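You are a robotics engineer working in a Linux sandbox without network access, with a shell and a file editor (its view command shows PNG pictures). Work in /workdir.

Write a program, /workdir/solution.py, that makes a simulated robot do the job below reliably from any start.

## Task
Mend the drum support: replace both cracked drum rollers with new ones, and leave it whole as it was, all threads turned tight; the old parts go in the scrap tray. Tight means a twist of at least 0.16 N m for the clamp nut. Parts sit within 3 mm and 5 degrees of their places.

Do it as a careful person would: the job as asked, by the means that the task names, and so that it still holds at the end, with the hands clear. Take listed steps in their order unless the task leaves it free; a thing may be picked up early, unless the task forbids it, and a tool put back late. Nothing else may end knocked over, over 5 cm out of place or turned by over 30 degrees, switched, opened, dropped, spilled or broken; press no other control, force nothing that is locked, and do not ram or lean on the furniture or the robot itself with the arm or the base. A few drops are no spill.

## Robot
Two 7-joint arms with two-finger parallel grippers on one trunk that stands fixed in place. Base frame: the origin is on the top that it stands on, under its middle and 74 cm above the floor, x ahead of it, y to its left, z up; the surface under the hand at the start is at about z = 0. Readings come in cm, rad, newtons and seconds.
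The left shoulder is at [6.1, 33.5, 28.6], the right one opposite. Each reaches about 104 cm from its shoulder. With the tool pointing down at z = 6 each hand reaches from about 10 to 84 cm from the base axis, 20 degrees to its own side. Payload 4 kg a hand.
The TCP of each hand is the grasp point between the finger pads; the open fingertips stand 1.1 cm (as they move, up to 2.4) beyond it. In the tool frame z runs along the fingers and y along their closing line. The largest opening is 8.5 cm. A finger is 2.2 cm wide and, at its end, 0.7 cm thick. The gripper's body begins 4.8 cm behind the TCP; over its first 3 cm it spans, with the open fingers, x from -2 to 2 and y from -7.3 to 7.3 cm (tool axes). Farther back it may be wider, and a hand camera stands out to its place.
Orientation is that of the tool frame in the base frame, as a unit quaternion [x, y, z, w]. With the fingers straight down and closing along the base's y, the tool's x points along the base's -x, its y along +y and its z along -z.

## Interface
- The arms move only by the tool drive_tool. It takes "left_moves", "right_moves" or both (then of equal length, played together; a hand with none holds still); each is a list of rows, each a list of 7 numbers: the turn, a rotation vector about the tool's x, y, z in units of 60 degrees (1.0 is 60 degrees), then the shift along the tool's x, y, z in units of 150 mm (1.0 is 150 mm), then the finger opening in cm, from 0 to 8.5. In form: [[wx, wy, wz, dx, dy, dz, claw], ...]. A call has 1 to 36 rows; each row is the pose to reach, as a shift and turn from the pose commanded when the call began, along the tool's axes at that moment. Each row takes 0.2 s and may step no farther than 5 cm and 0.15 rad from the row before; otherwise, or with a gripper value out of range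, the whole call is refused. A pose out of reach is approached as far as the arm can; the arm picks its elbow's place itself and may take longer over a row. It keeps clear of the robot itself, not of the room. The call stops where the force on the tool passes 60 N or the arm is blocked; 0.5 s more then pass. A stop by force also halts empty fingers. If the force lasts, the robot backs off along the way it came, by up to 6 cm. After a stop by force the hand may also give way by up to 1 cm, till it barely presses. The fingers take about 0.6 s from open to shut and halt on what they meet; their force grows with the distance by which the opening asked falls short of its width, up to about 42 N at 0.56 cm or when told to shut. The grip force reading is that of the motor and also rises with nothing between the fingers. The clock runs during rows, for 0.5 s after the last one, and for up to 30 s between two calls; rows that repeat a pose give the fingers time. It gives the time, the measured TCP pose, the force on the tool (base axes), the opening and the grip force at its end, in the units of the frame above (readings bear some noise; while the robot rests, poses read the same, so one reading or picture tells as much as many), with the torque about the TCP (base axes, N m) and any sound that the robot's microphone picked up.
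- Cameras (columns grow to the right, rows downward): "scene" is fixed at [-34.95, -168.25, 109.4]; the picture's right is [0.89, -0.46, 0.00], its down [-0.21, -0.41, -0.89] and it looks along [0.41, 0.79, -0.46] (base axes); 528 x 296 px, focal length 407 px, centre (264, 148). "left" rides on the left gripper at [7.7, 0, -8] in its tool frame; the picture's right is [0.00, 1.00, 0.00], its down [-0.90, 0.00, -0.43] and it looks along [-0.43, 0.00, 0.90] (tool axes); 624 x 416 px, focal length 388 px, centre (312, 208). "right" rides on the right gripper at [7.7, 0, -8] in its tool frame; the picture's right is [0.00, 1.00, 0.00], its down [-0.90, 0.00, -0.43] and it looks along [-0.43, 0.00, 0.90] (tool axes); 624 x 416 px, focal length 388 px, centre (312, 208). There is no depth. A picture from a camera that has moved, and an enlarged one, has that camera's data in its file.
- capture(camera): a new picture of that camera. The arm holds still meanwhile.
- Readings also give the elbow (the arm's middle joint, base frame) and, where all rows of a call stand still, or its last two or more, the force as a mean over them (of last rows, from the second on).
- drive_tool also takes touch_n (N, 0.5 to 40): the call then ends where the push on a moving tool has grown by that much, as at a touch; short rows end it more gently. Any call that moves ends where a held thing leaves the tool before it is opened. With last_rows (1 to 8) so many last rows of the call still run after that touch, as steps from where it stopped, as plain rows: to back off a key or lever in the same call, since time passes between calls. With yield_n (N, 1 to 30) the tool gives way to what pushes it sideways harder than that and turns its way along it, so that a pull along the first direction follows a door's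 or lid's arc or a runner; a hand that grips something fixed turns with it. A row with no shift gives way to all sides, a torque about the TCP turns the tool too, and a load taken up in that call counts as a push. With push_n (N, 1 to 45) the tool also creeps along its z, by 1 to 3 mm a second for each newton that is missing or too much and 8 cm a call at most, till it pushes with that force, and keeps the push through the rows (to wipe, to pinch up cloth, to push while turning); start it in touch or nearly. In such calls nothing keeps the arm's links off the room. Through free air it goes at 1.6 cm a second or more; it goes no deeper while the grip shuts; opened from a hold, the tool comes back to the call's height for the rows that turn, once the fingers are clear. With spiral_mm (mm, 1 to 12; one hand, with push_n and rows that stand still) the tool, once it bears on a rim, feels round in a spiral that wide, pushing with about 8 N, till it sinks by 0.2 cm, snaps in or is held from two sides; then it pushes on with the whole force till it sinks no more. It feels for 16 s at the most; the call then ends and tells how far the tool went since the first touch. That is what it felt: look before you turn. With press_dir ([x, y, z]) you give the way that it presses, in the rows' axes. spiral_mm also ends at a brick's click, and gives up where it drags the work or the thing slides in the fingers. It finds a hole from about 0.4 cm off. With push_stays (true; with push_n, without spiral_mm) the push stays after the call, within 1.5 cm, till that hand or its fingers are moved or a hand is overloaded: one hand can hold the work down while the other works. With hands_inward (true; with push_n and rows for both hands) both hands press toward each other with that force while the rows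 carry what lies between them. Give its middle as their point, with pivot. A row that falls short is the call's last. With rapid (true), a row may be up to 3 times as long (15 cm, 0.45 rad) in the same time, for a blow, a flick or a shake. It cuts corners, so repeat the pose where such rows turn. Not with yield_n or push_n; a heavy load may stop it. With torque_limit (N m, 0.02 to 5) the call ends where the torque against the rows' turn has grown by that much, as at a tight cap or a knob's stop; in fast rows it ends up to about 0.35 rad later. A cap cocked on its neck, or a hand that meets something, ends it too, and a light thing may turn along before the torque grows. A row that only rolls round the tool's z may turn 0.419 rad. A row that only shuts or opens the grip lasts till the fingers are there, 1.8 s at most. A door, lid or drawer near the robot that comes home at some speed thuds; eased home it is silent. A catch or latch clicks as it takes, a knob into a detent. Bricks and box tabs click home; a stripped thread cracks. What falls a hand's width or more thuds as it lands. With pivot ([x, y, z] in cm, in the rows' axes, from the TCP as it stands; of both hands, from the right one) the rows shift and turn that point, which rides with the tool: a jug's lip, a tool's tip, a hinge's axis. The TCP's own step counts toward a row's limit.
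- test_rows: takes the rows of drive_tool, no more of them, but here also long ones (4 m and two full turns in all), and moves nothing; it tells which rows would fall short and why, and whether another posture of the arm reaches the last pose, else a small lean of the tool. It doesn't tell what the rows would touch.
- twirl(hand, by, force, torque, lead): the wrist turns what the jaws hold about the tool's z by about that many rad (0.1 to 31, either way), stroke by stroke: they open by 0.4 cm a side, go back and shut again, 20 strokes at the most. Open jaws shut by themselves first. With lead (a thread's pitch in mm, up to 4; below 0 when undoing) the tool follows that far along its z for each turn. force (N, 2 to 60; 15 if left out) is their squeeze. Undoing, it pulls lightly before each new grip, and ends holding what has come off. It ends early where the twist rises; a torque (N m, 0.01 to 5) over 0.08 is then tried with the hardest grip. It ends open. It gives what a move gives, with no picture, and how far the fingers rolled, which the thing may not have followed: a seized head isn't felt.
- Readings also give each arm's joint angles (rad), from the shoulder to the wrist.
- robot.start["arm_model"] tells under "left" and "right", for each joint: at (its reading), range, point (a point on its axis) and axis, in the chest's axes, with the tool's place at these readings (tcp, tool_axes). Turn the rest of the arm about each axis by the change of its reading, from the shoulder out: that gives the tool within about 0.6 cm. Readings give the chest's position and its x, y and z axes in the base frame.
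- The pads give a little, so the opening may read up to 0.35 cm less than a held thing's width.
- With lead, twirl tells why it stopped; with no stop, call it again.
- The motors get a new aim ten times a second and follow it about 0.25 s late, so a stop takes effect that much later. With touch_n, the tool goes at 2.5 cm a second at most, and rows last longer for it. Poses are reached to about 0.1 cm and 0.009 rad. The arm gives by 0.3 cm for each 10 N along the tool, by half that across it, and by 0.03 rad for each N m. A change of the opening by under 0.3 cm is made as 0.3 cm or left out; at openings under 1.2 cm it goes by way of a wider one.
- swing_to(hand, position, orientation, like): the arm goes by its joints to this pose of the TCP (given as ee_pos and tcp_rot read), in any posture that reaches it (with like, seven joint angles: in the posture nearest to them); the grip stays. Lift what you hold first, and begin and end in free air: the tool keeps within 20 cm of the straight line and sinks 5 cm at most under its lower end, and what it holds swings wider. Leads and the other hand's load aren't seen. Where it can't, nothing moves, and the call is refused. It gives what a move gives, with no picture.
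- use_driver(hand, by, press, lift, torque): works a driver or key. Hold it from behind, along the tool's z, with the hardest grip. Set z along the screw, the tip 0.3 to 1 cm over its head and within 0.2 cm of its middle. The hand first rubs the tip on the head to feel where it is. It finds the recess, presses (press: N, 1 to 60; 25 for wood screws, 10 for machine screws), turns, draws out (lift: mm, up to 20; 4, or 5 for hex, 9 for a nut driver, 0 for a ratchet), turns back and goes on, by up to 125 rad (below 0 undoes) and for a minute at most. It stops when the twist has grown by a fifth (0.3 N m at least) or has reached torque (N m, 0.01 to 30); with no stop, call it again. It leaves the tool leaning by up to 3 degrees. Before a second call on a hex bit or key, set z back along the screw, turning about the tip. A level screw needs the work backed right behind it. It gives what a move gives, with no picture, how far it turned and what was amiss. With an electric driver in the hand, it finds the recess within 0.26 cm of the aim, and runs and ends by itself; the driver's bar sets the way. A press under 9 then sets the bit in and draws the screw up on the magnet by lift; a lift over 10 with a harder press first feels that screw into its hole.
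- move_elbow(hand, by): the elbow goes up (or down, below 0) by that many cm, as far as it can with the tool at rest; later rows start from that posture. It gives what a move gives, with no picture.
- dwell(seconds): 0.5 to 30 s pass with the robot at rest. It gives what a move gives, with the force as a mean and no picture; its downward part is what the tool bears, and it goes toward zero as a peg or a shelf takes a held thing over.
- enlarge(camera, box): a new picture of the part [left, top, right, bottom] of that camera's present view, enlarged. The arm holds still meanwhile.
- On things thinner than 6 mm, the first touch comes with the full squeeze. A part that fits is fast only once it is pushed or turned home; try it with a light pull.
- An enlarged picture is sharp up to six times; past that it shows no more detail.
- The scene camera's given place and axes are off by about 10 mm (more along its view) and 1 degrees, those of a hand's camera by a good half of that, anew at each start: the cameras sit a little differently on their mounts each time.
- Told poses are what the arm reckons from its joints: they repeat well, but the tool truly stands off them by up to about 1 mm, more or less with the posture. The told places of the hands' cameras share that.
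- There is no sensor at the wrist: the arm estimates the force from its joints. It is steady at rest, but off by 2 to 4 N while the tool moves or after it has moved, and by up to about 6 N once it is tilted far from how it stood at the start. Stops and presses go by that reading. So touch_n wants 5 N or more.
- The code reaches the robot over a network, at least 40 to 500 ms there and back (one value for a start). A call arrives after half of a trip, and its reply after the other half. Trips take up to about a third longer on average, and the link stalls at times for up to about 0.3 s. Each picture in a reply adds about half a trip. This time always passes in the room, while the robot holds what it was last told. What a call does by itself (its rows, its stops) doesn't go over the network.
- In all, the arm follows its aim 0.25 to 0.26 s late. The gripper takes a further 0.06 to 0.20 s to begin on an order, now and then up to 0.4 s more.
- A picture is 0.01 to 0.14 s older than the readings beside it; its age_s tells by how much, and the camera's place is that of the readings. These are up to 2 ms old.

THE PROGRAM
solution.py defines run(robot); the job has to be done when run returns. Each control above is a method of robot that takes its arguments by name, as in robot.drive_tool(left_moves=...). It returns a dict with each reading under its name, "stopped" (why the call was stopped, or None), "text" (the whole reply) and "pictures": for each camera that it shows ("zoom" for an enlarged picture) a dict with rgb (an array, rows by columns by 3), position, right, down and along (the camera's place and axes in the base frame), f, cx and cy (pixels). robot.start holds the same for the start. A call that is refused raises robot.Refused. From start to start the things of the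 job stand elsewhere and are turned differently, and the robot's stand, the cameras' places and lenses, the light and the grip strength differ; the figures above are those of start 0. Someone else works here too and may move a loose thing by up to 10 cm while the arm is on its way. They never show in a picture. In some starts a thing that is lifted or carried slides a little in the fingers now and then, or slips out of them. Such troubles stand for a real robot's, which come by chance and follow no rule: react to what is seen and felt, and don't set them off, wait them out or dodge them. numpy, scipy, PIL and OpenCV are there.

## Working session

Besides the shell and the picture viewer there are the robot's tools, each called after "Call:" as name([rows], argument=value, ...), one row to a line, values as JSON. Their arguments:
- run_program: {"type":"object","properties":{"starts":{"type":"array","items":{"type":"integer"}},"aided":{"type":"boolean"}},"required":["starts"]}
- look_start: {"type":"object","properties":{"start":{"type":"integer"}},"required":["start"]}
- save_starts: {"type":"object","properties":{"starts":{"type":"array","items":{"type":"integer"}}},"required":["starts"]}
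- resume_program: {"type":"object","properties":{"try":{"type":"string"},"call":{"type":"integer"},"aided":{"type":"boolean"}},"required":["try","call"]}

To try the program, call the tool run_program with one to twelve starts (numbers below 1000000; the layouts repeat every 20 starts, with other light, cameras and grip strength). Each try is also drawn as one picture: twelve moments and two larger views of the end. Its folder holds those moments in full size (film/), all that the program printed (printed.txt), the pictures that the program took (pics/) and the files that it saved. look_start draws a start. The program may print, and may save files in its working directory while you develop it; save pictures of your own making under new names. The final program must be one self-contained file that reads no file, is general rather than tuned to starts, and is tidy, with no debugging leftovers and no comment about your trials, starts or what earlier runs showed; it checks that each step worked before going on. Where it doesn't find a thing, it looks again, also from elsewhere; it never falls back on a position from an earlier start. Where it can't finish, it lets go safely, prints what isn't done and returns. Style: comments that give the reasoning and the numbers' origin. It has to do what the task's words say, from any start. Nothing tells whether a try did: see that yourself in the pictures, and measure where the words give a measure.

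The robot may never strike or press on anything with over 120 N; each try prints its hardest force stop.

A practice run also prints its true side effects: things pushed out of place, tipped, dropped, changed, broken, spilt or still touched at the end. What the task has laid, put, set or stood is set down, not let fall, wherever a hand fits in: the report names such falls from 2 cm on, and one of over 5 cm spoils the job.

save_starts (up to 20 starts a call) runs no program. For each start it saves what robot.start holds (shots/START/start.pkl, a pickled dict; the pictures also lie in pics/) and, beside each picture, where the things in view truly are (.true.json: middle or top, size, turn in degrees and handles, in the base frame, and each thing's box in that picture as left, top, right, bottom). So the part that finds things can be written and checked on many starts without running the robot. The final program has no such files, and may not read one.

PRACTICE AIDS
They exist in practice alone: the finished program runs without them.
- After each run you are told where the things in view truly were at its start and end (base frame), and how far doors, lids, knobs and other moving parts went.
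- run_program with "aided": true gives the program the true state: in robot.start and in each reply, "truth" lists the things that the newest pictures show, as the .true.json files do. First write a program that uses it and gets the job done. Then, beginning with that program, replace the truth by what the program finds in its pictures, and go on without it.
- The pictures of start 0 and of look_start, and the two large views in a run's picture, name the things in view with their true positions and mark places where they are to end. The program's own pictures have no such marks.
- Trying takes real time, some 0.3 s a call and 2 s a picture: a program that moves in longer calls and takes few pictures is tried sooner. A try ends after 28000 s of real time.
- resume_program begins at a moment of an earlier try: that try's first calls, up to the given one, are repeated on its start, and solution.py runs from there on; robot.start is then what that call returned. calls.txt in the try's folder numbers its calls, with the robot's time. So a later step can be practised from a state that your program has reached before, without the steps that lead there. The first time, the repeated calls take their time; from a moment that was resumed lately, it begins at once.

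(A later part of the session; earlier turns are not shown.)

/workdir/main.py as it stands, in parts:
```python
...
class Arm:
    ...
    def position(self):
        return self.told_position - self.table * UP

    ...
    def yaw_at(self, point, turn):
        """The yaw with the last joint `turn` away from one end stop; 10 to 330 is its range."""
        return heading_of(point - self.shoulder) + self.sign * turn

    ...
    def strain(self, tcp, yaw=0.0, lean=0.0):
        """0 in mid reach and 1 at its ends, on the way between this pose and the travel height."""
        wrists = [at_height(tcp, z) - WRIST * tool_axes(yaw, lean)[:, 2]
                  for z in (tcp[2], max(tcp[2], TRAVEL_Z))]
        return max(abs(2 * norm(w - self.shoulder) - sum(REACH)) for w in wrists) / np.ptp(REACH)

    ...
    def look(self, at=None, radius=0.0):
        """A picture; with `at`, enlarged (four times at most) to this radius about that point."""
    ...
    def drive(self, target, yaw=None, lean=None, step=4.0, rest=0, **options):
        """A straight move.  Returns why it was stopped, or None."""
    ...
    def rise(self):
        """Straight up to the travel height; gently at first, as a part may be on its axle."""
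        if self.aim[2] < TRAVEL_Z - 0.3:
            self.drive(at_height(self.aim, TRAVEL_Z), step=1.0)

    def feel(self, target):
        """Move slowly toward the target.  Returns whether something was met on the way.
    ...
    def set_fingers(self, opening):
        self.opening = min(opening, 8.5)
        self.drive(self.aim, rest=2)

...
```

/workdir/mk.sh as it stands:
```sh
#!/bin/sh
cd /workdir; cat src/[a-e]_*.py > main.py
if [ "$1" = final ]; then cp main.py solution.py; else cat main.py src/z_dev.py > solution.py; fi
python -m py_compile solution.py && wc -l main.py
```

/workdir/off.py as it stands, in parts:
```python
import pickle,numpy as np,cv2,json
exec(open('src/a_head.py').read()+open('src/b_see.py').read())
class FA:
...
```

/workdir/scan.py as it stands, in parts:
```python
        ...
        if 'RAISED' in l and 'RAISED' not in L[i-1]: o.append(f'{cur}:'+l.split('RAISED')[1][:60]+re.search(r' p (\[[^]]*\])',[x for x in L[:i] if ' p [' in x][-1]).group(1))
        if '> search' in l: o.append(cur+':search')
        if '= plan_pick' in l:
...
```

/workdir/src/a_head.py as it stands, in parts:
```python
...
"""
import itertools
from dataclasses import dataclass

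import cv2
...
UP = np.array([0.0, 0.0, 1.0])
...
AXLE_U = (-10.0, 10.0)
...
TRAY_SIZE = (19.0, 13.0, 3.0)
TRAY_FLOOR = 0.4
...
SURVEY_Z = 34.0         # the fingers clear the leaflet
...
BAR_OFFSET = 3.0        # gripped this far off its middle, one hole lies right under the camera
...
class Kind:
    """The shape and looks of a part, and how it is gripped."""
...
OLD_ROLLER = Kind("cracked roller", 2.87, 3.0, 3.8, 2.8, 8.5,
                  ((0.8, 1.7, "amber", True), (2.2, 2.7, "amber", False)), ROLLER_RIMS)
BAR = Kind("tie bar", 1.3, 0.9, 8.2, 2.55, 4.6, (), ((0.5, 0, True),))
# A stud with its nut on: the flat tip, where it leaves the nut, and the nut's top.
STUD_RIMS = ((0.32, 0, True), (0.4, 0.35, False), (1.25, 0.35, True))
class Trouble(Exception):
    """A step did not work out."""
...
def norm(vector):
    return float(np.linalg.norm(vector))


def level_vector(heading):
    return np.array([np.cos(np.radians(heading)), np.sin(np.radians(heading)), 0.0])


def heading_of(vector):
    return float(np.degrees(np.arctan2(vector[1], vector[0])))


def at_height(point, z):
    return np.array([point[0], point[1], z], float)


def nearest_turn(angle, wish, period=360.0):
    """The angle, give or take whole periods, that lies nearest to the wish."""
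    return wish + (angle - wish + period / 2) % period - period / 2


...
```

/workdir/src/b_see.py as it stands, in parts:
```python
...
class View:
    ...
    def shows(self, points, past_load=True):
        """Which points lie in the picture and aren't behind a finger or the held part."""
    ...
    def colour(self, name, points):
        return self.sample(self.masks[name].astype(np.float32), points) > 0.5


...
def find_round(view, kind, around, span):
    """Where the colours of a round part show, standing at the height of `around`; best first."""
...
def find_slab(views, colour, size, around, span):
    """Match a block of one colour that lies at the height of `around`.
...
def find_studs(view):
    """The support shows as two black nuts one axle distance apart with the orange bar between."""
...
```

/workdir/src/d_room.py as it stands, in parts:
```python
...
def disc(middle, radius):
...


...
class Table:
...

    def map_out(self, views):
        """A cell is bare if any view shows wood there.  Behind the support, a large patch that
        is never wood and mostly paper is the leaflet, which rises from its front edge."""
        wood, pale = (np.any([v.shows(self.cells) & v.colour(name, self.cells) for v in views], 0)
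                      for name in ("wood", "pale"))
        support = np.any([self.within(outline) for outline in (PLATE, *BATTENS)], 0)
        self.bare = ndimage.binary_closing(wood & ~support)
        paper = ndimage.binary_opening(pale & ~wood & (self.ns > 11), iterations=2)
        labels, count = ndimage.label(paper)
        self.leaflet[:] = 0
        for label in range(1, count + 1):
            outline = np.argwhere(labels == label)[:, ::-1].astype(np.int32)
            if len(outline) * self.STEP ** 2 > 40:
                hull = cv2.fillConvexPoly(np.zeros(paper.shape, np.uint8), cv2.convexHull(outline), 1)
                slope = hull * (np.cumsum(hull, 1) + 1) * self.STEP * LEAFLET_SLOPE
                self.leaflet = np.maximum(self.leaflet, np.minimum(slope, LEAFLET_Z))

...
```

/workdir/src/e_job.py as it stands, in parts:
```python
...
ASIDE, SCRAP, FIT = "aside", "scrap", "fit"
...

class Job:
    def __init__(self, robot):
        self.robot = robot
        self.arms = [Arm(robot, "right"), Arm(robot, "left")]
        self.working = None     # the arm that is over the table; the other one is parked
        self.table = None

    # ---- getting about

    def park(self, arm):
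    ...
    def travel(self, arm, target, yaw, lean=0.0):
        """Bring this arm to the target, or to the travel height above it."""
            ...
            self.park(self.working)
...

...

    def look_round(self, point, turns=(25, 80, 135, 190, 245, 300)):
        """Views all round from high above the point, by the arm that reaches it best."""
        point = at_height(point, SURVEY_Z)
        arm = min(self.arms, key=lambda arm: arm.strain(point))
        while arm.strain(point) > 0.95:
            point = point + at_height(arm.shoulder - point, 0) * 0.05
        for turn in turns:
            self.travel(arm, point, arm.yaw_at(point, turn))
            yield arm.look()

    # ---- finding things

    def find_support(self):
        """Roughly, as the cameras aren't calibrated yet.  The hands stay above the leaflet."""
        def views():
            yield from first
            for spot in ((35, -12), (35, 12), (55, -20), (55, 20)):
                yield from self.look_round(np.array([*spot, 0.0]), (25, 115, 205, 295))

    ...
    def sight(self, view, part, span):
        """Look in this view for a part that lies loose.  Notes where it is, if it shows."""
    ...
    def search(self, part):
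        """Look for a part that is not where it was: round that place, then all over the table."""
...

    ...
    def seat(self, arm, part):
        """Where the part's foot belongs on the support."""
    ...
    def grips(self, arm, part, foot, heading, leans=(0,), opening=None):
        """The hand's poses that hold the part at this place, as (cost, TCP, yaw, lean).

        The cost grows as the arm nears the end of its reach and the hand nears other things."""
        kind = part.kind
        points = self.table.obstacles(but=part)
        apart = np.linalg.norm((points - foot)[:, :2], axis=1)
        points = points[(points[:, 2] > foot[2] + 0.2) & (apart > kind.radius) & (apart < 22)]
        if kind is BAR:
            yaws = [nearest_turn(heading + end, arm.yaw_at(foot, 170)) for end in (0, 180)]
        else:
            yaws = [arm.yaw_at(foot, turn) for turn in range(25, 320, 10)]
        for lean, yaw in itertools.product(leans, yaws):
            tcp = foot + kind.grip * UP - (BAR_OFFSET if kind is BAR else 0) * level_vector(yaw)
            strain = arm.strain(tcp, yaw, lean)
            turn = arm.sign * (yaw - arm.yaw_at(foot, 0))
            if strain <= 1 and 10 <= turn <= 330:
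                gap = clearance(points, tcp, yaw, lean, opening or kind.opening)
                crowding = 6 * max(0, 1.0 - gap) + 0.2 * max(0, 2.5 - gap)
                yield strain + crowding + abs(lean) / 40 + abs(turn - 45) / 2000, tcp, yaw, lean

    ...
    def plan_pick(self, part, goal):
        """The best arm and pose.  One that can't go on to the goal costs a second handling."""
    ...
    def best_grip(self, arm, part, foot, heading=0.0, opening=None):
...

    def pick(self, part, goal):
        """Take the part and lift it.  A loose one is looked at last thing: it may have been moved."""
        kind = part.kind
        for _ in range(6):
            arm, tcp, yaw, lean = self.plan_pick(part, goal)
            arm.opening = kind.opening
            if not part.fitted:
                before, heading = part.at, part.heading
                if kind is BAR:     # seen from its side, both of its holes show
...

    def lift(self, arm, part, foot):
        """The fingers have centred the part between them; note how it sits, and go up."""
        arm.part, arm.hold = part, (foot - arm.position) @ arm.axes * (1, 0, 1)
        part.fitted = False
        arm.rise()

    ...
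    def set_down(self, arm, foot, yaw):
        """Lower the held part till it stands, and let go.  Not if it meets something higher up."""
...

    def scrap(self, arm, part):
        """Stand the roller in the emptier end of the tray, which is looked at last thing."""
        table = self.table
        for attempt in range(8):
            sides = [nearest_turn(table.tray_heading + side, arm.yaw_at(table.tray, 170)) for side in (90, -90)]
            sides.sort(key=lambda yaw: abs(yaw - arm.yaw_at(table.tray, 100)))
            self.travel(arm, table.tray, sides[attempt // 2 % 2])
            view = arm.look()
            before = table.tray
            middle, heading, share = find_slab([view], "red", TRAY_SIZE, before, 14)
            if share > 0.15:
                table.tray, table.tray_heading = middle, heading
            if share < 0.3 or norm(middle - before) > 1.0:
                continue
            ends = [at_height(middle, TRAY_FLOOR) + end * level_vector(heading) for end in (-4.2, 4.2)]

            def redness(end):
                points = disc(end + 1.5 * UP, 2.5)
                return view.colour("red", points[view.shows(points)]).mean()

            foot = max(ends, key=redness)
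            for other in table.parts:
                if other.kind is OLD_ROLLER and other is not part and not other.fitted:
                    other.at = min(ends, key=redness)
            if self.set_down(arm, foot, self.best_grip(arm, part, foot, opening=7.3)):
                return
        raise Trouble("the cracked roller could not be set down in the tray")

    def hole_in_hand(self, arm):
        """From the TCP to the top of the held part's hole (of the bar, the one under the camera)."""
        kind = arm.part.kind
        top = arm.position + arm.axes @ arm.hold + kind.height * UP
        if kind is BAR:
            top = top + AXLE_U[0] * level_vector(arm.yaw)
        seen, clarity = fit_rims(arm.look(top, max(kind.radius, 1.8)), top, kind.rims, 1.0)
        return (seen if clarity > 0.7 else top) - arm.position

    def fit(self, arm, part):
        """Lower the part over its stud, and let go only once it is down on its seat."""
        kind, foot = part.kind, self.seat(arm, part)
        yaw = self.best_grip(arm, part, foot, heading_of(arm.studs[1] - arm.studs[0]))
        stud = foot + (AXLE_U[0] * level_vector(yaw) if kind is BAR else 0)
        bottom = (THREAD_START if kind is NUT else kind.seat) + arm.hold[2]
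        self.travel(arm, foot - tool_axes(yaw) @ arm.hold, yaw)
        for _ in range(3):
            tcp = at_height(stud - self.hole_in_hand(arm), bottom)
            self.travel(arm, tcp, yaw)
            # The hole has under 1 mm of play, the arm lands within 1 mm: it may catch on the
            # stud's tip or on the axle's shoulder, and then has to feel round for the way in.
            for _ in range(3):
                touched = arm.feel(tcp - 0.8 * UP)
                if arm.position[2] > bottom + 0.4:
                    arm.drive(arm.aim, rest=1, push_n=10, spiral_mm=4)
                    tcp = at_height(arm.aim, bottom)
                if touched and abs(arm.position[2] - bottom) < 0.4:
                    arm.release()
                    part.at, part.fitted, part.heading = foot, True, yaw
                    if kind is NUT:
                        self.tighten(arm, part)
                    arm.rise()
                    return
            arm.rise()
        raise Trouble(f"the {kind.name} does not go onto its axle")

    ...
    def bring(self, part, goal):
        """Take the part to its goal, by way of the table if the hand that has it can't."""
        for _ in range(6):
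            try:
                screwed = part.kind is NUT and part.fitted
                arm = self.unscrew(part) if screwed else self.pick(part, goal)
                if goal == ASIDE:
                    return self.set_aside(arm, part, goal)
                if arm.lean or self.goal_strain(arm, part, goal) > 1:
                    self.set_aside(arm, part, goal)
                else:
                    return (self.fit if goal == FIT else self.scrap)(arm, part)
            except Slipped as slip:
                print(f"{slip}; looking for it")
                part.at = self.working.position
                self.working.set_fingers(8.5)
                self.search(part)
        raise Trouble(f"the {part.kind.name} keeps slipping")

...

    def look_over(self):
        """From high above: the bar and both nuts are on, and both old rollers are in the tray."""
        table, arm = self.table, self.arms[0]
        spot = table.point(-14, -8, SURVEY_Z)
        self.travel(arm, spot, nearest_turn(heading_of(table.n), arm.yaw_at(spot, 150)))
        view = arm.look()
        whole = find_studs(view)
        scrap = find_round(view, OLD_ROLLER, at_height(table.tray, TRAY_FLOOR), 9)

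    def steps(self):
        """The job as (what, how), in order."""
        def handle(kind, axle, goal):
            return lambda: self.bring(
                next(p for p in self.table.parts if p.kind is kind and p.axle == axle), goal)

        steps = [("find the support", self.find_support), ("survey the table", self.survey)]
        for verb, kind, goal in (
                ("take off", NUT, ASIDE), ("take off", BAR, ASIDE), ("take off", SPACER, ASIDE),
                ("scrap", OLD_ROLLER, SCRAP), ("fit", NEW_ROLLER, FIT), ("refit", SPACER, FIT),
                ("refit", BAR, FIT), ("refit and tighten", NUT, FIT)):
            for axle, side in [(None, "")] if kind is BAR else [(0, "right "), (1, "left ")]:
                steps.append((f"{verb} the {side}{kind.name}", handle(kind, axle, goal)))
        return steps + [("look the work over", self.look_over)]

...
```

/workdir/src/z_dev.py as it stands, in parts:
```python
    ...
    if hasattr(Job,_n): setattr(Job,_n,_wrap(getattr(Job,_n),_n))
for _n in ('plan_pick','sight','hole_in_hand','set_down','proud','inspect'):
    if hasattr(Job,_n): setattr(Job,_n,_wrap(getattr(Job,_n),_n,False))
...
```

```bash
cd /workdir && python - <<'E'
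p='src/a_head.py';s=open(p).read()
s=s.replace('''BAR = Kind("tie bar", 1.3, 0.9, 8.2, 2.55, 4.6, (), ((0.5, 0, True),))
''','''BAR = Kind("tie bar", 1.3, 0.9, 8.2, 2.55, 4.6,        # bands and rim are those of one hole
           ((0.0, 0.3, "orange", False), (0.7, 1.1, "orange", True)), ((0.5, 0, True),))
''')
open(p,'w').write(s)

p='src/e_job.py';s=open(p).read()
def rep(a,b,new):
    global s
    i=s.index(a);j=s.index(b,i);s=s[:i]+new+s[j:]
rep('    def look_round(self','    # ---- finding things','''    def look_round(self, point, turns=(25, 80, 135, 190, 245, 300)):
        """Views all round from high above the point, by the arm that reaches it best."""
        point = np.array([max(point[0], 28.0), point[1], SURVEY_Z])     # clear of the arms' columns
        arm = min(self.arms, key=lambda arm: arm.strain(point))
        while arm.strain(point) > 0.95:
            point = point + at_height(arm.shoulder - point, 0) * 0.05
        arm.opening = 8.5
        for turn in turns:
            with suppress(Trouble):     # a view from as far as the arm got serves too
                self.travel(arm, point, arm.yaw_at(point, turn))
            yield arm.look()

''')
rep('    def pick(self','    def lift(self','''    def approach(self, part, goal):
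        """Bring a hand over the part.  Returns the arm and the TCP for the grip, or None if the
        part turns out to lie elsewhere."""
        arm, tcp, yaw, lean = self.plan_pick(part, goal)
        if not part.fitted:
            before = part.at
            if part.kind is BAR:    # seen from its side, both of its holes show
                sides = (nearest_turn(part.heading + side, arm.yaw_at(before, 170)) for side in (90, -90))
                self.travel(arm, before, min(sides, key=lambda side: abs(side - yaw)))
            else:
                self.travel(arm, tcp, yaw, lean)
            if not self.sight(arm.look(), part, 13):
                self.search(part)
            if norm(part.at - before) > 1.5:
                return None
            if part.kind is BAR:
                yaw = nearest_turn(part.heading, yaw, 180)
            tcp = grip_point(part.kind, part.at, yaw)
        arm.opening = part.kind.opening
        self.travel(arm, tcp, yaw, lean)
        return arm, tcp

    def lies_ready(self, arm, part, tcp):
        """A last look, with the fingertips 0.8 above a loose part's top.  It may have been moved
        while the hand came down, and a finger that lands on its edge would flip it."""
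        if arm.feel(tcp + 2.1 * UP):
            return False
        hole = part.at + hole_offset(part.kind, arm.yaw)
        return bool(find_round(arm.look(), part.kind, hole, 1.0))

    def pick(self, part, goal):
        """Take the part and lift it."""
        kind, doubts = part.kind, 0
        for _ in range(8):
            arm, tcp = self.approach(part, goal) or (None, None)
            if arm is None:
                continue
            # If it keeps showing from above but not from close by, the hand's shadow hides it.
            if part.fitted or doubts > 2 or self.lies_ready(arm, part, tcp):
                arm.feel(tcp)
                if arm.position[2] < tcp[2] + 0.3:
                    arm.set_fingers(0.0)
                    if abs(arm.width - 2 * kind.radius) < 0.4:
                        self.lift(arm, part, self.seat(arm, part) if part.fitted else part.at)
                        return arm
                    arm.set_fingers(kind.opening)
            doubts += 1
            arm.rise()
        raise Trouble(f"the {kind.name} could not be gripped")

''')
s=s.replace('''            tcp = foot + kind.grip * UP - (BAR_OFFSET if kind is BAR else 0) * level_vector(yaw)
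''','''            tcp = grip_point(kind, foot, yaw)
''')
s=s.replace('''class Job:
''','''def grip_point(kind, foot, yaw):
    return foot + kind.grip * UP - (BAR_OFFSET if kind is BAR else 0) * level_vector(yaw)


def hole_offset(kind, yaw):
    """From a part's middle to its hole; of the bar's two, to the one under the camera."""
    return (AXLE_U[0] if kind is BAR else 0) * level_vector(yaw)


class Job:
''')
rep('    def scrap(self','    def hole_in_hand','''    def watch_tray(self, arm):
        """A view from right above the tray, which may have been moved.  Notes where it stands."""
        table = self.table
        for attempt in range(6):
            sides = sorted((nearest_turn(table.tray_heading + side, arm.yaw_at(table.tray, 170))
                            for side in (90, -90)), key=lambda yaw: abs(yaw - arm.yaw_at(table.tray, 100)))
            self.travel(arm, table.tray, sides[attempt // 2 % 2])
            view, before = arm.look(), table.tray
            middle, heading, share = find_slab([view], "red", TRAY_SIZE, before, 14)
            if share > 0.15:
                table.tray, table.tray_heading = middle, heading
            if share > 0.25 and norm(middle - before) < 1.0:
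                return view
        raise Trouble("the scrap tray is not to be seen")

    def scrapped(self, view):
        """The old rollers that this view shows inside the tray."""
        table = self.table
        return [at for at in find_round(view, OLD_ROLLER, at_height(table.tray, TRAY_FLOOR), 9)
                if table.in_tray(at)]

    def scrap(self, arm, part):
        """Stand the roller in the emptier end of the tray.  Returns whether it is seen there."""
        table = self.table
        others = [other for other in table.parts
                  if other.kind is OLD_ROLLER and other is not part and not other.fitted]
        for _ in range(4):
            view = self.watch_tray(arm)

            def redness(end):
                points = disc(end + 1.5 * UP, 2.5)
                return (view.colour("red", points) & view.shows(points)).sum() / max(view.shows(points).sum(), 1)

            taken, free = sorted((at_height(table.tray, TRAY_FLOOR) + end * level_vector(table.tray_heading)
                                  for end in (-4.2, 4.2)), key=redness)
            for other in others:
                other.at = taken
            if self.set_down(arm, free, self.best_grip(arm, part, free, opening=7.3)):
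                arm.opening = 8.5
                return len(self.scrapped(self.watch_tray(arm))) > len(others) or table.in_tray(part.at)
        raise Trouble("the cracked roller could not be set down in the tray")

''')
rep('        top = arm.position + arm.axes @ arm.hold + kind.height * UP','        seen, clarity','''        top = arm.position + arm.axes @ arm.hold + kind.height * UP + hole_offset(kind, arm.yaw)
''')
s=s.replace('''        stud = foot + (AXLE_U[0] * level_vector(yaw) if kind is BAR else 0)
''','''        stud = foot + hole_offset(kind, yaw)
''')
rep('            for _ in range(3):\n                touched','                if touched and','''            for groping in ({}, {"spiral_mm": 4}, {"spiral_mm": 4}, {"spiral_mm": 4}):
                touched = arm.feel(tcp - 0.8 * UP)
                if arm.position[2] > bottom + 0.4:
                    arm.drive(arm.aim, rest=2, push_n=10, **groping)
                    tcp = at_height(arm.aim, bottom)
''')
s=s.replace('''                else:
                    return (self.fit if goal == FIT else self.scrap)(arm, part)
''','''                elif goal == FIT:
                    return self.fit(arm, part)
                elif self.scrap(arm, part):
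                    return
''')
rep('    def look_over(self','    def steps(self','''    def look_over(self):
        """From high above: the bar and both nuts are on, and both old rollers are in the tray."""
        table, arm = self.table, self.arms[0]
        spot = table.point(-14, -8, SURVEY_Z)
        arm.opening = 8.5
        self.travel(arm, spot, nearest_turn(heading_of(table.n), arm.yaw_at(spot, 150)))
        whole = binned = False
        for view in itertools.chain([arm.look()], self.look_round(spot)):
            whole = whole or find_studs(view) is not None
            binned = binned or len(self.scrapped(view)) == 2
            if whole and binned:
                return
        raise Trouble("an old roller is not in the tray" if whole else "the support is not whole")

''')
open(p,'w').write(s)

p='src/d_room.py';s=open(p).read()
s=s.replace('''    def map_out(self, views):''','''    def in_tray(self, point):
        return all(abs((point - self.tray) @ level_vector(self.tray_heading + turn)) < size / 2 - 1.5
                   for turn, size in zip((0, 90), TRAY_SIZE))

    def map_out(self, views):''')
open(p,'w').write(s)
p='src/a_head.py';s=open(p).read()
s=s.replace('import itertools\n','import itertools\nfrom contextlib import suppress\n');open(p,'w').write(s)
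p='src/z_dev.py';s=open(p).read()
s=s.replace("'proud','inspect')","'proud','inspect','lies_ready','scrapped')");open(p,'w').write(s)
p='scan.py';s=open(p).read()
s=s.replace("        if '> search' in l","        if 'lies_ready' in l and 'False' in l: o.append(cur+':notready')\n        if 'push_n' in l and 'spiral' not in l: o.append(cur+':push')\n        if '= scrapped' in l: o.append('scr%d'%l.split('->')[1].count('['))\n        if '> search' in l");open(p,'w').write(s)
E
./mk.sh; python t4.py | cut -c1-190
```

```text
1110 main.py
0 [56.0, 10.0, 55.2, -10.1] [[73.5, 28.3], [45.2, 5.2]] None [] ([55.1, -29.6], 0.0, 0.98) 1.1
1 None [[41.9, 38.5], [69.8, 31.3]] [55.6, -14.8, 55.6, 5.4] [] ([55.1, -34.0], 0.0, 0.91) 1.1
2 [55.2, 5.3, 54.5, -13.9] [[58.4, 36.8], [59.0, 19.2]] [55.0, -14.8, 54.5, 5.3] [] ([55.0, -34.1], 0.0, 0.92) 1.2
3 None [[51.4, 22.6]] [56.0, -14.9, 55.9, 4.9] [] ([55.9, -34.3], 0.0, 0.87) 1.1
4 None [[71.3, 24.4], [46.1, 29.5]] [60.6, -9.9, 60.1, 9.9] [] ([60.6, -29.3], 0.0, 0.95) 1.1
5 [55.5, 15.4, 54.9, -4.5] [[50.9, 43.0], [62.9, 27.6]] [56.0, -4.8, 55.4, 14.7] [] ([55.7, -23.8], 0.0, 0.87) 1.1
6 [59.9, -9.6, 60.5, 10.4] [[75.2, 27.5], [39.2, 15.5]] [60.6, -9.7, 60.0, 9.8] [] ([60.6, -29.1], 0.0, 0.88) 1.1
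7 None [] None [] ([55.8, -6.5], 44.0, 0.95) 1.1
8 [55.4, 14.7, 55.1, -4.7] [[66.7, 48.3], [62.6, 24.9]] [55.0, -4.2, 54.4, 15.5] [[62.3, 26.4]] ([54.3, -23.3], 0.0, 0.9) 1.1
9 None [[58.1, 20.3], [41.6, 21.4]] None [] ([55.2, -34.7], 0.0, 0.99) 1.1
10 None [] [42.0, 0.4, 27.7, 14.0] [] ([55.2, -13.0], 48.0, 0.82) 1.0
11 None [[47.3, 18.3]] None [] ([59.3, -28.7], 0.0, 0.91) 1.1
12 [59.9, -10.0, 60.0, 10.1] [[71.3, 7.4]] None [] ([60.6, -28.6], 0.0, 0.78) 1.1
13 None [] None [[52.3, -10.1]] ([59.7, -34.0], 0.0, 0.92) 1.1
14 None [[58.3, 24.9], [51.1, 39.0]] [60.2, -9.9, 59.8, 9.9] [] ([59.6, -29.5], 0.0, 0.94) 1.1
15 None [[59.8, 28.8]] None [] ([60.2, -30.1], 0.0, 0.85) 1.1
16 None [[57.6, 15.5], [37.3, 4.8]] None [] ([54.8, -34.3], 0.0, 0.85) 1.1
17 None [[53.7, 48.8], [67.7, 26.6]] None [] ([54.6, -23.1], 0.0, 0.82) 1.1
18 [59.9, 5.4, 59.6, -13.8] [[64.4, 20.6]] None [] ([59.4, -34.2], 0.0, 0.94) 1.1
19 None [[72.5, 28.7], [56.3, 22.0]] None [] ([60.3, -28.0], 0.0, 0.44) 1.1
```

Call:
run_program(starts=[21,23,24,25,26,29,31,34,35,36,37,38], aided=true)

```text
start 21: the program ran to its end; ended at 1465 s after 326 calls; force stops 0; side effects: none; picture: runs/012_start21/film.png
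truly, at the start (base frame, cm): tie bar middle [55.0, -5.0, 8.6], turned -90.0 degrees; drum roller middle [69.4, 32.0, 1.5], turned 132.0 degrees; axle spacer middle [55.0, 5.0, 7.5], turned -90.0 degrees; drum roller middle [41.9, 39.0, 1.5], turned 94.0 degrees; axle spacer middle [55.0, -15.0, 7.5], turned -90.0 degrees; clamp nut middle [55.0, 5.0, 9.9], turned -90.0 degrees; clamp nut middle [55.0, -15.0, 9.9], turned -90.0 degrees; cracked drum roller middle [55.0, 5.0, 5.3], turned -90.0 degrees; cracked drum roller middle [55.0, -15.0, 5.3], turned -90.0 degrees; scrap top [55.0, -34.0, 0.4], turned -90.0 degrees
truly, at the end (base frame, cm): tie bar middle [55.0, -4.9, 8.6], turned -90.0 degrees; drum roller middle [55.0, -15.0, 5.3], turned 89.0 degrees; axle spacer middle [54.9, 5.0, 7.5], turned -99.0 degrees; drum roller middle [55.0, 5.1, 5.3], turned 55.0 degrees; axle spacer middle [55.0, -14.9, 7.5], turned -91.0 degrees; clamp nut middle [55.0, 5.0, 9.9], turned 83.0 degrees; clamp nut middle [55.0, -15.0, 9.9], turned -92.0 degrees; cracked drum roller middle [50.9, -34.1, 1.9], turned -109.0 degrees; cracked drum roller middle [59.2, -34.0, 1.9], turned -92.0 degrees; scrap top [55.1, -34.0, 0.4], turned -90.0 degrees; scrap tray middle [55.1, -34.0, 1.5], turned -90.0 degrees
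Both rollers are replaced, the nuts are tight and the old rollers are in the tray.

start 23: the program ran to its end; ended at 694 s after 149 calls; force stops 0; side effects: none; picture: runs/012_start23/film.png
truly, at the start (base frame, cm): tie bar middle [55.0, -5.0, 8.6], turned -90.0 degrees; drum roller middle [62.0, 32.8, 1.5], turned -92.0 degrees; axle spacer middle [55.0, 5.0, 7.5], turned -90.0 degrees; drum roller middle [51.6, 22.4, 1.5], turned 148.0 degrees; axle spacer middle [55.0, -15.0, 7.5], turned -90.0 degrees; clamp nut middle [55.0, 5.0, 9.9], turned -90.0 degrees; clamp nut middle [55.0, -15.0, 9.9], turned -90.0 degrees; cracked drum roller middle [55.0, 5.0, 5.3], turned -90.0 degrees; cracked drum roller middle [55.0, -15.0, 5.3], turned -90.0 degrees; scrap top [55.0, -34.0, 0.4], turned -90.0 degrees; scrap tray middle [55.0, -34.0, 1.5], turned -90.0 degrees
truly, at the end (base frame, cm): tie bar middle [55.0, -4.9, 8.6], turned -90.0 degrees; drum roller middle [62.0, 32.8, 1.5], turned -92.0 degrees; drum roller middle [51.6, 22.4, 1.5], turned 148.0 degrees; axle spacer middle [55.0, -15.0, 7.5], turned -90.0 degrees; clamp nut middle [40.5, 14.9, 0.8], turned 85.0 degrees; clamp nut middle [39.6, -24.1, 0.8], turned -96.0 degrees; cracked drum roller middle [55.0, 5.0, 5.3], turned -90.0 degrees; cracked drum roller middle [55.0, -15.0, 5.3], turned -90.0 degrees; scrap top [55.0, -34.0, 0.4], turned -90.0 degrees
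the tie bar slipped out of the fingers; looking for it
Stopped: the tie bar could not be gripped.  Not done: take off the tie bar; take off the right spacer; take off the left spacer; scrap the right cracked roller; scrap the left cracked roller; fit the right new roller; fit the left new roller; refit the right spacer; refit the left spacer; refit the tie bar; refit and tighten the right clamp nut; refit and tighten the left clamp nut; look the work over.

start 24: the program ran to its end; ended at 894 s after 233 calls; force stops 0; side effects: none; picture: runs/012_start24/film.png
truly, at the start (base frame, cm): tie bar middle [60.0, 0.0, 8.6], turned -90.0 degrees; drum roller middle [45.4, 30.0, 1.5], turned 24.0 degrees; axle spacer middle [60.0, 10.0, 7.5], turned -90.0 degrees; drum roller middle [70.3, 24.6, 1.5], turned 116.0 degrees; axle spacer middle [60.0, -10.0, 7.5], turned -90.0 degrees; clamp nut middle [60.0, 10.0, 9.9], turned -90.0 degrees; clamp nut middle [60.0, -10.0, 9.9], turned -90.0 degrees; cracked drum roller middle [60.0, 10.0, 5.3], turned -90.0 degrees; cracked drum roller middle [60.0, -10.0, 5.3], turned -90.0 degrees; scrap top [60.0, -29.0, 0.4], turned -90.0 degrees; scrap tray middle [60.0, -29.0, 1.5], turned -90.0 degrees
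truly, at the end (base frame, cm): tie bar middle [46.1, 0.0, 0.5], turned -90.0 degrees; drum roller middle [45.4, 30.0, 1.5], turned 24.0 degrees; axle spacer middle [53.0, 23.4, 0.7], turned -11.0 degrees; drum roller middle [70.3, 24.6, 1.5], turned 116.0 degrees; axle spacer middle [43.6, -28.6, 0.7], turned -95.0 degrees; clamp nut middle [46.0, 19.9, 0.8], turned 114.0 degrees; clamp nut middle [44.0, -20.5, 0.8], turned -93.0 degrees; cracked drum roller middle [59.9, 10.0, 5.3], turned -91.0 degrees; cracked drum roller middle [60.0, -10.0, 5.3], turned -91.0 degrees; scrap top [60.0, -29.0, 0.4], turned -90.0 degrees
the cracked roller slipped out of the fingers; looking for it
Stopped: the cracked roller is not to be seen.  Not done: scrap the right cracked roller; scrap the left cracked roller; fit the right new roller; fit the left new roller; refit the right spacer; refit the left spacer; refit the tie bar; refit and tighten the right clamp nut; refit and tighten the left clamp nut; look the work over.

start 25: the program ran to its end; ended at 1529 s after 323 calls; force stops 0; side effects: none; picture: runs/012_start25/film.png
truly, at the start (base frame, cm): tie bar middle [55.0, 5.0, 8.6], turned -90.0 degrees; drum roller middle [51.3, 41.8, 1.5], turned 71.0 degrees; axle spacer middle [55.0, 15.0, 7.5], turned -90.0 degrees; drum roller middle [62.9, 26.6, 1.5], turned -30.0 degrees; axle spacer middle [55.0, -5.0, 7.5], turned -90.0 degrees; clamp nut middle [55.0, 15.0, 9.9], turned -90.0 degrees; clamp nut middle [55.0, -5.0, 9.9], turned -90.0 degrees; cracked drum roller middle [55.0, 15.0, 5.3], turned -90.0 degrees; cracked drum roller middle [55.0, -5.0, 5.3], turned -90.0 degrees; scrap top [55.0, -24.0, 0.4], turned -90.0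 degrees; scrap tray middle [55.0, -24.0, 1.5], turned -90.0 degrees
truly, at the end (base frame, cm): tie bar middle [55.0, 5.0, 8.6], turned -90.0 degrees; drum roller middle [55.1, 15.0, 5.3], turned 40.0 degrees; axle spacer middle [55.0, 15.1, 7.5], turned -88.0 degrees; drum roller middle [55.0, -5.0, 5.3], turned -61.0 degrees; axle spacer middle [55.0, -5.0, 7.5], turned -84.0 degrees; clamp nut middle [55.0, 15.0, 9.9], turned 92.0 degrees; clamp nut middle [55.0, -5.0, 9.9], turned -82.0 degrees; cracked drum roller middle [50.9, -23.9, 1.9], turned -123.0 degrees; cracked drum roller middle [59.2, -24.0, 1.9], turned -101.0 degrees; scrap top [55.1, -24.0, 0.4], turned -90.0 degrees; scrap tray middle [55.1, -24.0, 1.5], turned -90.0 degrees
Both rollers are replaced, the nuts are tight and the old rollers are in the tray.

start 26: the program ran to its end; ended at 1437 s after 323 calls; force stops 0; side effects: none; picture: runs/012_start26/film.png
truly, at the start (base frame, cm): tie bar middle [60.0, 0.0, 8.6], turned -90.0 degrees; drum roller middle [39.3, 14.9, 1.5], turned -175.0 degrees; axle spacer middle [60.0, 10.0, 7.5], turned -90.0 degrees; drum roller middle [74.4, 26.8, 1.5], turned 31.0 degrees; axle spacer middle [60.0, -10.0, 7.5], turned -90.0 degrees; clamp nut middle [60.0, 10.0, 9.9], turned -90.0 degrees; clamp nut middle [60.0, -10.0, 9.9], turned -90.0 degrees; cracked drum roller middle [60.0, 10.0, 5.3], turned -90.0 degrees; cracked drum roller middle [60.0, -10.0, 5.3], turned -90.0 degrees; scrap top [60.0, -29.0, 0.4], turned -90.0 degrees; scrap tray middle [60.0, -29.0, 1.5], turned -90.0 degrees
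truly, at the end (base frame, cm): tie bar middle [60.0, 0.1, 8.6], turned 90.0 degrees; drum roller middle [60.0, -10.1, 5.3], turned 153.0 degrees; axle spacer middle [60.0, 10.1, 7.5], turned -81.0 degrees; drum roller middle [60.0, 10.0, 5.3], turned 12.0 degrees; axle spacer middle [60.0, -9.9, 7.5], turned -89.0 degrees; clamp nut middle [60.0, 10.0, 9.9], turned 91.0 degrees; clamp nut middle [60.0, -10.0, 9.9], turned -88.0 degrees; cracked drum roller middle [56.0, -29.0, 1.9], turned -114.0 degrees; cracked drum roller middle [64.6, -28.8, 1.9], turned -100.0 degrees; scrap top [60.1, -29.0, 0.4], turned -90.0 degrees; scrap tray middle [60.1, -29.0, 1.5], turned -90.0 degrees; leaflet middle [87.3, -7.0, 13.3], turned -74.0 degrees
Both rollers are replaced, the nuts are tight and the old rollers are in the tray.

start 29: the program ran to its end; ended at 1439 s after 312 calls; force stops 0; side effects: none; picture: runs/012_start29/film.png
truly, at the start (base frame, cm): tie bar middle [55.0, -5.0, 8.6], turned -90.0 degrees; drum roller middle [58.8, 21.2, 1.5], turned -152.0 degrees; axle spacer middle [55.0, 5.0, 7.5], turned -90.0 degrees; drum roller middle [41.9, 22.3, 1.5], turned -71.0 degrees; axle spacer middle [55.0, -15.0, 7.5], turned -90.0 degrees; clamp nut middle [55.0, 5.0, 9.9], turned -90.0 degrees; clamp nut middle [55.0, -15.0, 9.9], turned -90.0 degrees; cracked drum roller middle [55.0, 5.0, 5.3], turned -90.0 degrees; cracked drum roller middle [55.0, -15.0, 5.3], turned -90.0 degrees; scrap top [55.0, -34.0, 0.4], turned -90.0 degrees
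truly, at the end (base frame, cm): tie bar middle [55.0, -5.0, 8.6], turned -90.0 degrees; drum roller middle [55.0, -14.9, 5.3], turned 177.0 degrees; axle spacer middle [55.0, 4.9, 7.5], turned -120.0 degrees; drum roller middle [55.0, 5.0, 5.3], turned -84.0 degrees; axle spacer middle [55.1, -15.0, 7.5], turned -92.0 degrees; clamp nut middle [55.0, 5.0, 9.9], turned 113.0 degrees; clamp nut middle [55.0, -15.0, 9.9], turned -92.0 degrees; cracked drum roller middle [50.8, -34.0, 1.9], turned -109.0 degrees; cracked drum roller middle [59.2, -33.9, 1.9], turned -91.0 degrees; scrap top [55.0, -34.0, 0.4], turned -90.0 degrees; scrap tray middle [55.0, -34.0, 1.5], turned -90.0 degrees
Both rollers are replaced, the nuts are tight and the old rollers are in the tray.

start 31: the program ran to its end; ended at 1576 s after 343 calls; force stops 0; side effects: none; picture: runs/012_start31/film.png
truly, at the start (base frame, cm): tie bar middle [60.0, 0.0, 8.6], turned -90.0 degrees; drum roller middle [68.8, 33.1, 1.5], turned -165.0 degrees; axle spacer middle [60.0, 10.0, 7.5], turned -90.0 degrees; drum roller middle [47.5, 17.9, 1.5], turned 177.0 degrees; axle spacer middle [60.0, -10.0, 7.5], turned -90.0 degrees; clamp nut middle [60.0, 10.0, 9.9], turned -90.0 degrees; clamp nut middle [60.0, -10.0, 9.9], turned -90.0 degrees; cracked drum roller middle [60.0, 10.0, 5.3], turned -90.0 degrees; cracked drum roller middle [60.0, -10.0, 5.3], turned -90.0 degrees; scrap top [60.0, -29.0, 0.4], turned -90.0 degrees; scrap tray middle [60.0, -29.0, 1.5], turned -90.0 degrees
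truly, at the end (base frame, cm): tie bar middle [60.0, 0.0, 8.6], turned -90.0 degrees; drum roller middle [60.0, 10.1, 5.3], turned 173.0 degrees; axle spacer middle [60.0, 9.9, 7.5], turned -91.0 degrees; drum roller middle [60.0, -10.0, 5.3], turned 169.0 degrees; axle spacer middle [60.1, -10.0, 7.5], turned -89.0 degrees; clamp nut middle [60.0, 10.0, 9.9], turned 137.0 degrees; clamp nut middle [60.0, -10.0, 9.9], turned -89.0 degrees; cracked drum roller middle [55.8, -28.9, 1.9], turned -114.0 degrees; cracked drum roller middle [64.3, -28.8, 1.9], turned -100.0 degrees; scrap top [60.1, -28.9, 0.4], turned -90.0 degrees; scrap tray middle [60.1, -28.9, 1.5], turned -90.0 degrees; leaflet middle [84.9, 0.3, 13.3], turned -79.0 degrees
Both rollers are replaced, the nuts are tight and the old rollers are in the tray.

start 34: the program ran to its end; ended at 1445 s after 318 calls; force stops 0; side effects: none; picture: runs/012_start34/film.png
truly, at the start (base frame, cm): tie bar middle [60.0, 0.0, 8.6], turned -90.0 degrees; drum roller middle [58.7, 25.5, 1.5], turned 87.0 degrees; axle spacer middle [60.0, 10.0, 7.5], turned -90.0 degrees; drum roller middle [51.4, 39.3, 1.5], turned -159.0 degrees; axle spacer middle [60.0, -10.0, 7.5], turned -90.0 degrees; clamp nut middle [60.0, 10.0, 9.9], turned -90.0 degrees; clamp nut middle [60.0, -10.0, 9.9], turned -90.0 degrees; cracked drum roller middle [60.0, 10.0, 5.3], turned -90.0 degrees; cracked drum roller middle [60.0, -10.0, 5.3], turned -90.0 degrees; scrap top [60.0, -29.0, 0.4], turned -90.0 degrees
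truly, at the end (base frame, cm): tie bar middle [60.1, -0.1, 8.6], turned -90.0 degrees; drum roller middle [60.0, -9.9, 5.3], turned 57.0 degrees; axle spacer middle [60.0, 10.0, 7.5], turned -91.0 degrees; drum roller middle [60.0, 10.1, 5.3], turned 171.0 degrees; axle spacer middle [60.0, -10.1, 7.5], turned -90.0 degrees; clamp nut middle [60.0, 10.0, 9.9], turned 89.0 degrees; clamp nut middle [60.0, -10.0, 9.9], turned -89.0 degrees; cracked drum roller middle [55.9, -29.0, 1.9], turned -113.0 degrees; cracked drum roller middle [64.1, -28.9, 1.9], turned -99.0 degrees; scrap top [60.1, -29.0, 0.4], turned -90.0 degrees; scrap tray middle [60.1, -29.0, 1.5], turned -90.0 degrees
Both rollers are replaced, the nuts are tight and the old rollers are in the tray.

start 35: the program ran to its end; ended at 1565 s after 320 calls; force stops 0; side effects: none; picture: runs/012_start35/film.png
truly, at the start (base frame, cm): tie bar middle [60.0, 0.0, 8.6], turned -90.0 degrees; drum roller middle [59.2, 28.4, 1.5], turned 52.0 degrees; axle spacer middle [60.0, 10.0, 7.5], turned -90.0 degrees; drum roller middle [64.1, 40.5, 1.5], turned 112.0 degrees; axle spacer middle [60.0, -10.0, 7.5], turned -90.0 degrees; clamp nut middle [60.0, 10.0, 9.9], turned -90.0 degrees; clamp nut middle [60.0, -10.0, 9.9], turned -90.0 degrees; cracked drum roller middle [60.0, 10.0, 5.3], turned -90.0 degrees; cracked drum roller middle [60.0, -10.0, 5.3], turned -90.0 degrees; scrap top [60.0, -29.0, 0.4], turned -90.0 degrees; scrap tray middle [60.0, -29.0, 1.5], turned -90.0 degrees
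truly, at the end (base frame, cm): tie bar middle [60.1, 0.1, 8.6], turned -90.0 degrees; drum roller middle [60.0, -10.0, 5.3], turned 18.0 degrees; axle spacer middle [60.0, 10.1, 7.5], turned -90.0 degrees; drum roller middle [60.1, 10.0, 5.3], turned 82.0 degrees; axle spacer middle [60.1, -10.0, 7.5], turned -98.0 degrees; clamp nut middle [60.0, 10.0, 9.9], turned 89.0 degrees; clamp nut middle [60.0, -10.0, 9.9], turned -89.0 degrees; cracked drum roller middle [55.8, -28.9, 1.9], turned -114.0 degrees; cracked drum roller middle [64.3, -28.8, 1.9], turned -99.0 degrees; scrap top [60.1, -29.0, 0.4], turned -90.0 degrees; scrap tray middle [60.1, -29.0, 1.5], turned -90.0 degrees
Both rollers are replaced, the nuts are tight and the old rollers are in the tray.

start 36: the program ran to its end; ended at 1466 s after 319 calls; force stops 0; side effects: none; picture: runs/012_start36/film.png
truly, at the start (base frame, cm): tie bar middle [55.0, -5.0, 8.6], turned -90.0 degrees; drum roller middle [57.6, 16.0, 1.5], turned 24.0 degrees; axle spacer middle [55.0, 5.0, 7.5], turned -90.0 degrees; drum roller middle [37.6, 5.1, 1.5], turned -73.0 degrees; axle spacer middle [55.0, -15.0, 7.5], turned -90.0 degrees; clamp nut middle [55.0, 5.0, 9.9], turned -90.0 degrees; clamp nut middle [55.0, -15.0, 9.9], turned -90.0 degrees; cracked drum roller middle [55.0, 5.0, 5.3], turned -90.0 degrees; cracked drum roller middle [55.0, -15.0, 5.3], turned -90.0 degrees; scrap top [55.0, -34.0, 0.4], turned -90.0 degrees
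truly, at the end (base frame, cm): tie bar middle [55.0, -5.1, 8.6], turned -90.0 degrees; drum roller middle [55.0, 5.0, 5.3], turned -67.0 degrees; axle spacer middle [55.1, 5.0, 7.5], turned -138.0 degrees; drum roller middle [55.1, -15.0, 5.3], turned -103.0 degrees; axle spacer middle [55.0, -15.0, 7.5], turned -91.0 degrees; clamp nut middle [55.0, 5.0, 9.9], turned 84.0 degrees; clamp nut middle [55.0, -15.0, 9.9], turned -92.0 degrees; cracked drum roller middle [50.9, -34.0, 1.9], turned -109.0 degrees; cracked drum roller middle [59.2, -34.2, 1.9], turned -91.0 degrees; scrap top [55.1, -34.0, 0.4], turned -90.0 degrees; scrap tray middle [55.1, -34.0, 1.5], turned -90.0 degrees
Both rollers are replaced, the nuts are tight and the old rollers are in the tray.

start 37: the program ran to its end; ended at 1511 s after 335 calls; force stops 0; side effects: none; picture: runs/012_start37/film.png
truly, at the start (base frame, cm): tie bar middle [55.0, 5.0, 8.6], turned -90.0 degrees; drum roller middle [67.3, 26.8, 1.5], turned -132.0 degrees; axle spacer middle [55.0, 15.0, 7.5], turned -90.0 degrees; drum roller middle [53.8, 48.6, 1.5], turned -66.0 degrees; axle spacer middle [55.0, -5.0, 7.5], turned -90.0 degrees; clamp nut middle [55.0, 15.0, 9.9], turned -90.0 degrees; clamp nut middle [55.0, -5.0, 9.9], turned -90.0 degrees; cracked drum roller middle [55.0, 15.0, 5.3], turned -90.0 degrees; cracked drum roller middle [55.0, -5.0, 5.3], turned -90.0 degrees; scrap top [55.0, -24.0, 0.4], turned -90.0 degrees; scrap tray middle [55.0, -24.0, 1.5], turned -90.0 degrees
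truly, at the end (base frame, cm): tie bar middle [55.1, 4.9, 8.6], turned -90.0 degrees; drum roller middle [55.0, -5.1, 5.3], turned -164.0 degrees; axle spacer middle [55.0, 15.0, 7.5], turned -89.0 degrees; drum roller middle [55.1, 15.0, 5.3], turned -104.0 degrees; axle spacer middle [55.0, -5.0, 7.5], turned -84.0 degrees; clamp nut middle [55.0, 15.0, 9.9], turned 93.0 degrees; clamp nut middle [55.0, -5.0, 9.9], turned -82.0 degrees; cracked drum roller middle [50.8, -23.9, 1.9], turned -122.0 degrees; cracked drum roller middle [59.4, -23.9, 1.9], turned -100.0 degrees; scrap top [55.0, -24.0, 0.4], turned -90.0 degrees; scrap tray middle [55.0, -24.0, 1.5], turned -90.0 degrees; leaflet middle [83.6, -6.8, 13.3], turned -97.0 degrees
Both rollers are replaced, the nuts are tight and the old rollers are in the tray.

start 38: the program ran to its end; ended at 1540 s after 358 calls; force stops 0; side effects: none; picture: runs/012_start38/film.png
truly, at the start (base frame, cm): tie bar middle [60.0, -5.0, 8.6], turned -90.0 degrees; drum roller middle [65.2, 20.3, 1.5], turned -52.0 degrees; axle spacer middle [60.0, 5.0, 7.5], turned -90.0 degrees; drum roller middle [66.6, 34.0, 1.5], turned -166.0 degrees; axle spacer middle [60.0, -15.0, 7.5], turned -90.0 degrees; clamp nut middle [60.0, 5.0, 9.9], turned -90.0 degrees; clamp nut middle [60.0, -15.0, 9.9], turned -90.0 degrees; cracked drum roller middle [60.0, 5.0, 5.3], turned -90.0 degrees; cracked drum roller middle [60.0, -15.0, 5.3], turned -90.0 degrees; scrap top [60.0, -34.0, 0.4], turned -90.0 degrees; scrap tray middle [60.0, -34.0, 1.5], turned -90.0 degrees
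truly, at the end (base frame, cm): tie bar middle [60.0, -4.9, 8.6], turned -90.0 degrees; drum roller middle [60.1, -14.9, 5.3], turned -113.0 degrees; axle spacer middle [59.9, 5.0, 7.5], turned -96.0 degrees; drum roller middle [60.0, 5.0, 5.3], turned 167.0 degrees; axle spacer middle [60.1, -15.0, 7.5], turned -92.0 degrees; clamp nut middle [60.0, 5.0, 9.9], turned 85.0 degrees; clamp nut middle [60.0, -15.0, 9.9], turned -94.0 degrees; cracked drum roller middle [55.8, -34.0, 1.9], turned -106.0 degrees; cracked drum roller middle [64.3, -34.0, 1.9], turned -89.0 degrees; scrap top [60.1, -33.9, 0.4], turned -90.0 degrees; scrap tray middle [60.1, -33.9, 1.5], turned -90.0 degrees; leaflet middle [84.7, -13.8, 13.3], turned -100.0 degrees
Both rollers are replaced, the nuts are tight and the old rollers are in the tray.
```

```bash
cd /workdir && python scan.py 012 | sed 's/scr[0-9] | //g' | cut -c1-700
```

```text
012_start21 bar fit:notready | bar fit:replan | scr2
012_start23 bar aside: Slipped('the tie bar slipped out of the fingers')[54.95, -8.09, 14.53] | bar aside:search | bar aside:replan | bar aside: Trouble('the tie bar could not be gripped')[51.58, -5.58, 15.06]
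012_start24 cracked0 scrap: Slipped('the cracked roller slipped out of the fingers')[59.89, -9.97, 10.48] | cracked0 scrap:search | cracked0 scrap: Trouble('the cracked roller is not to be seen')[57.44, -4.8, 34.07]
012_start25 nut0 fit:push | nut0 fit:sp | nut1 fit:push | nut1 fit:sp | scr2
012_start26 new0 fit:push | spacer0 fit:inhand0.21/1.34 | spacer0 fit:push | scr2
012_start29 scr2
012_start31 new1 fit:push | new1 fit:sp | bar fit:search | scr2
012_start34 nut1 fit:push | nut1 fit:sp | scr2
012_start35 new0 fit:push | new0 fit:sp | scr2
012_start36 spacer1 fit:push | spacer1 fit:sp | bar fit:push | scr2
012_start37 new0 fit:push | new0 fit:sp | nut0 fit:push | scr2
012_start38 new0 fit:replan | new1 fit:notready | new1 fit:replan | new1 fit:search | spacer0 fit:notready | spacer0 fit:replan | spacer0 fit:notready | spacer0 fit:notready | bar fit:push | bar fit:sp | scr2
```

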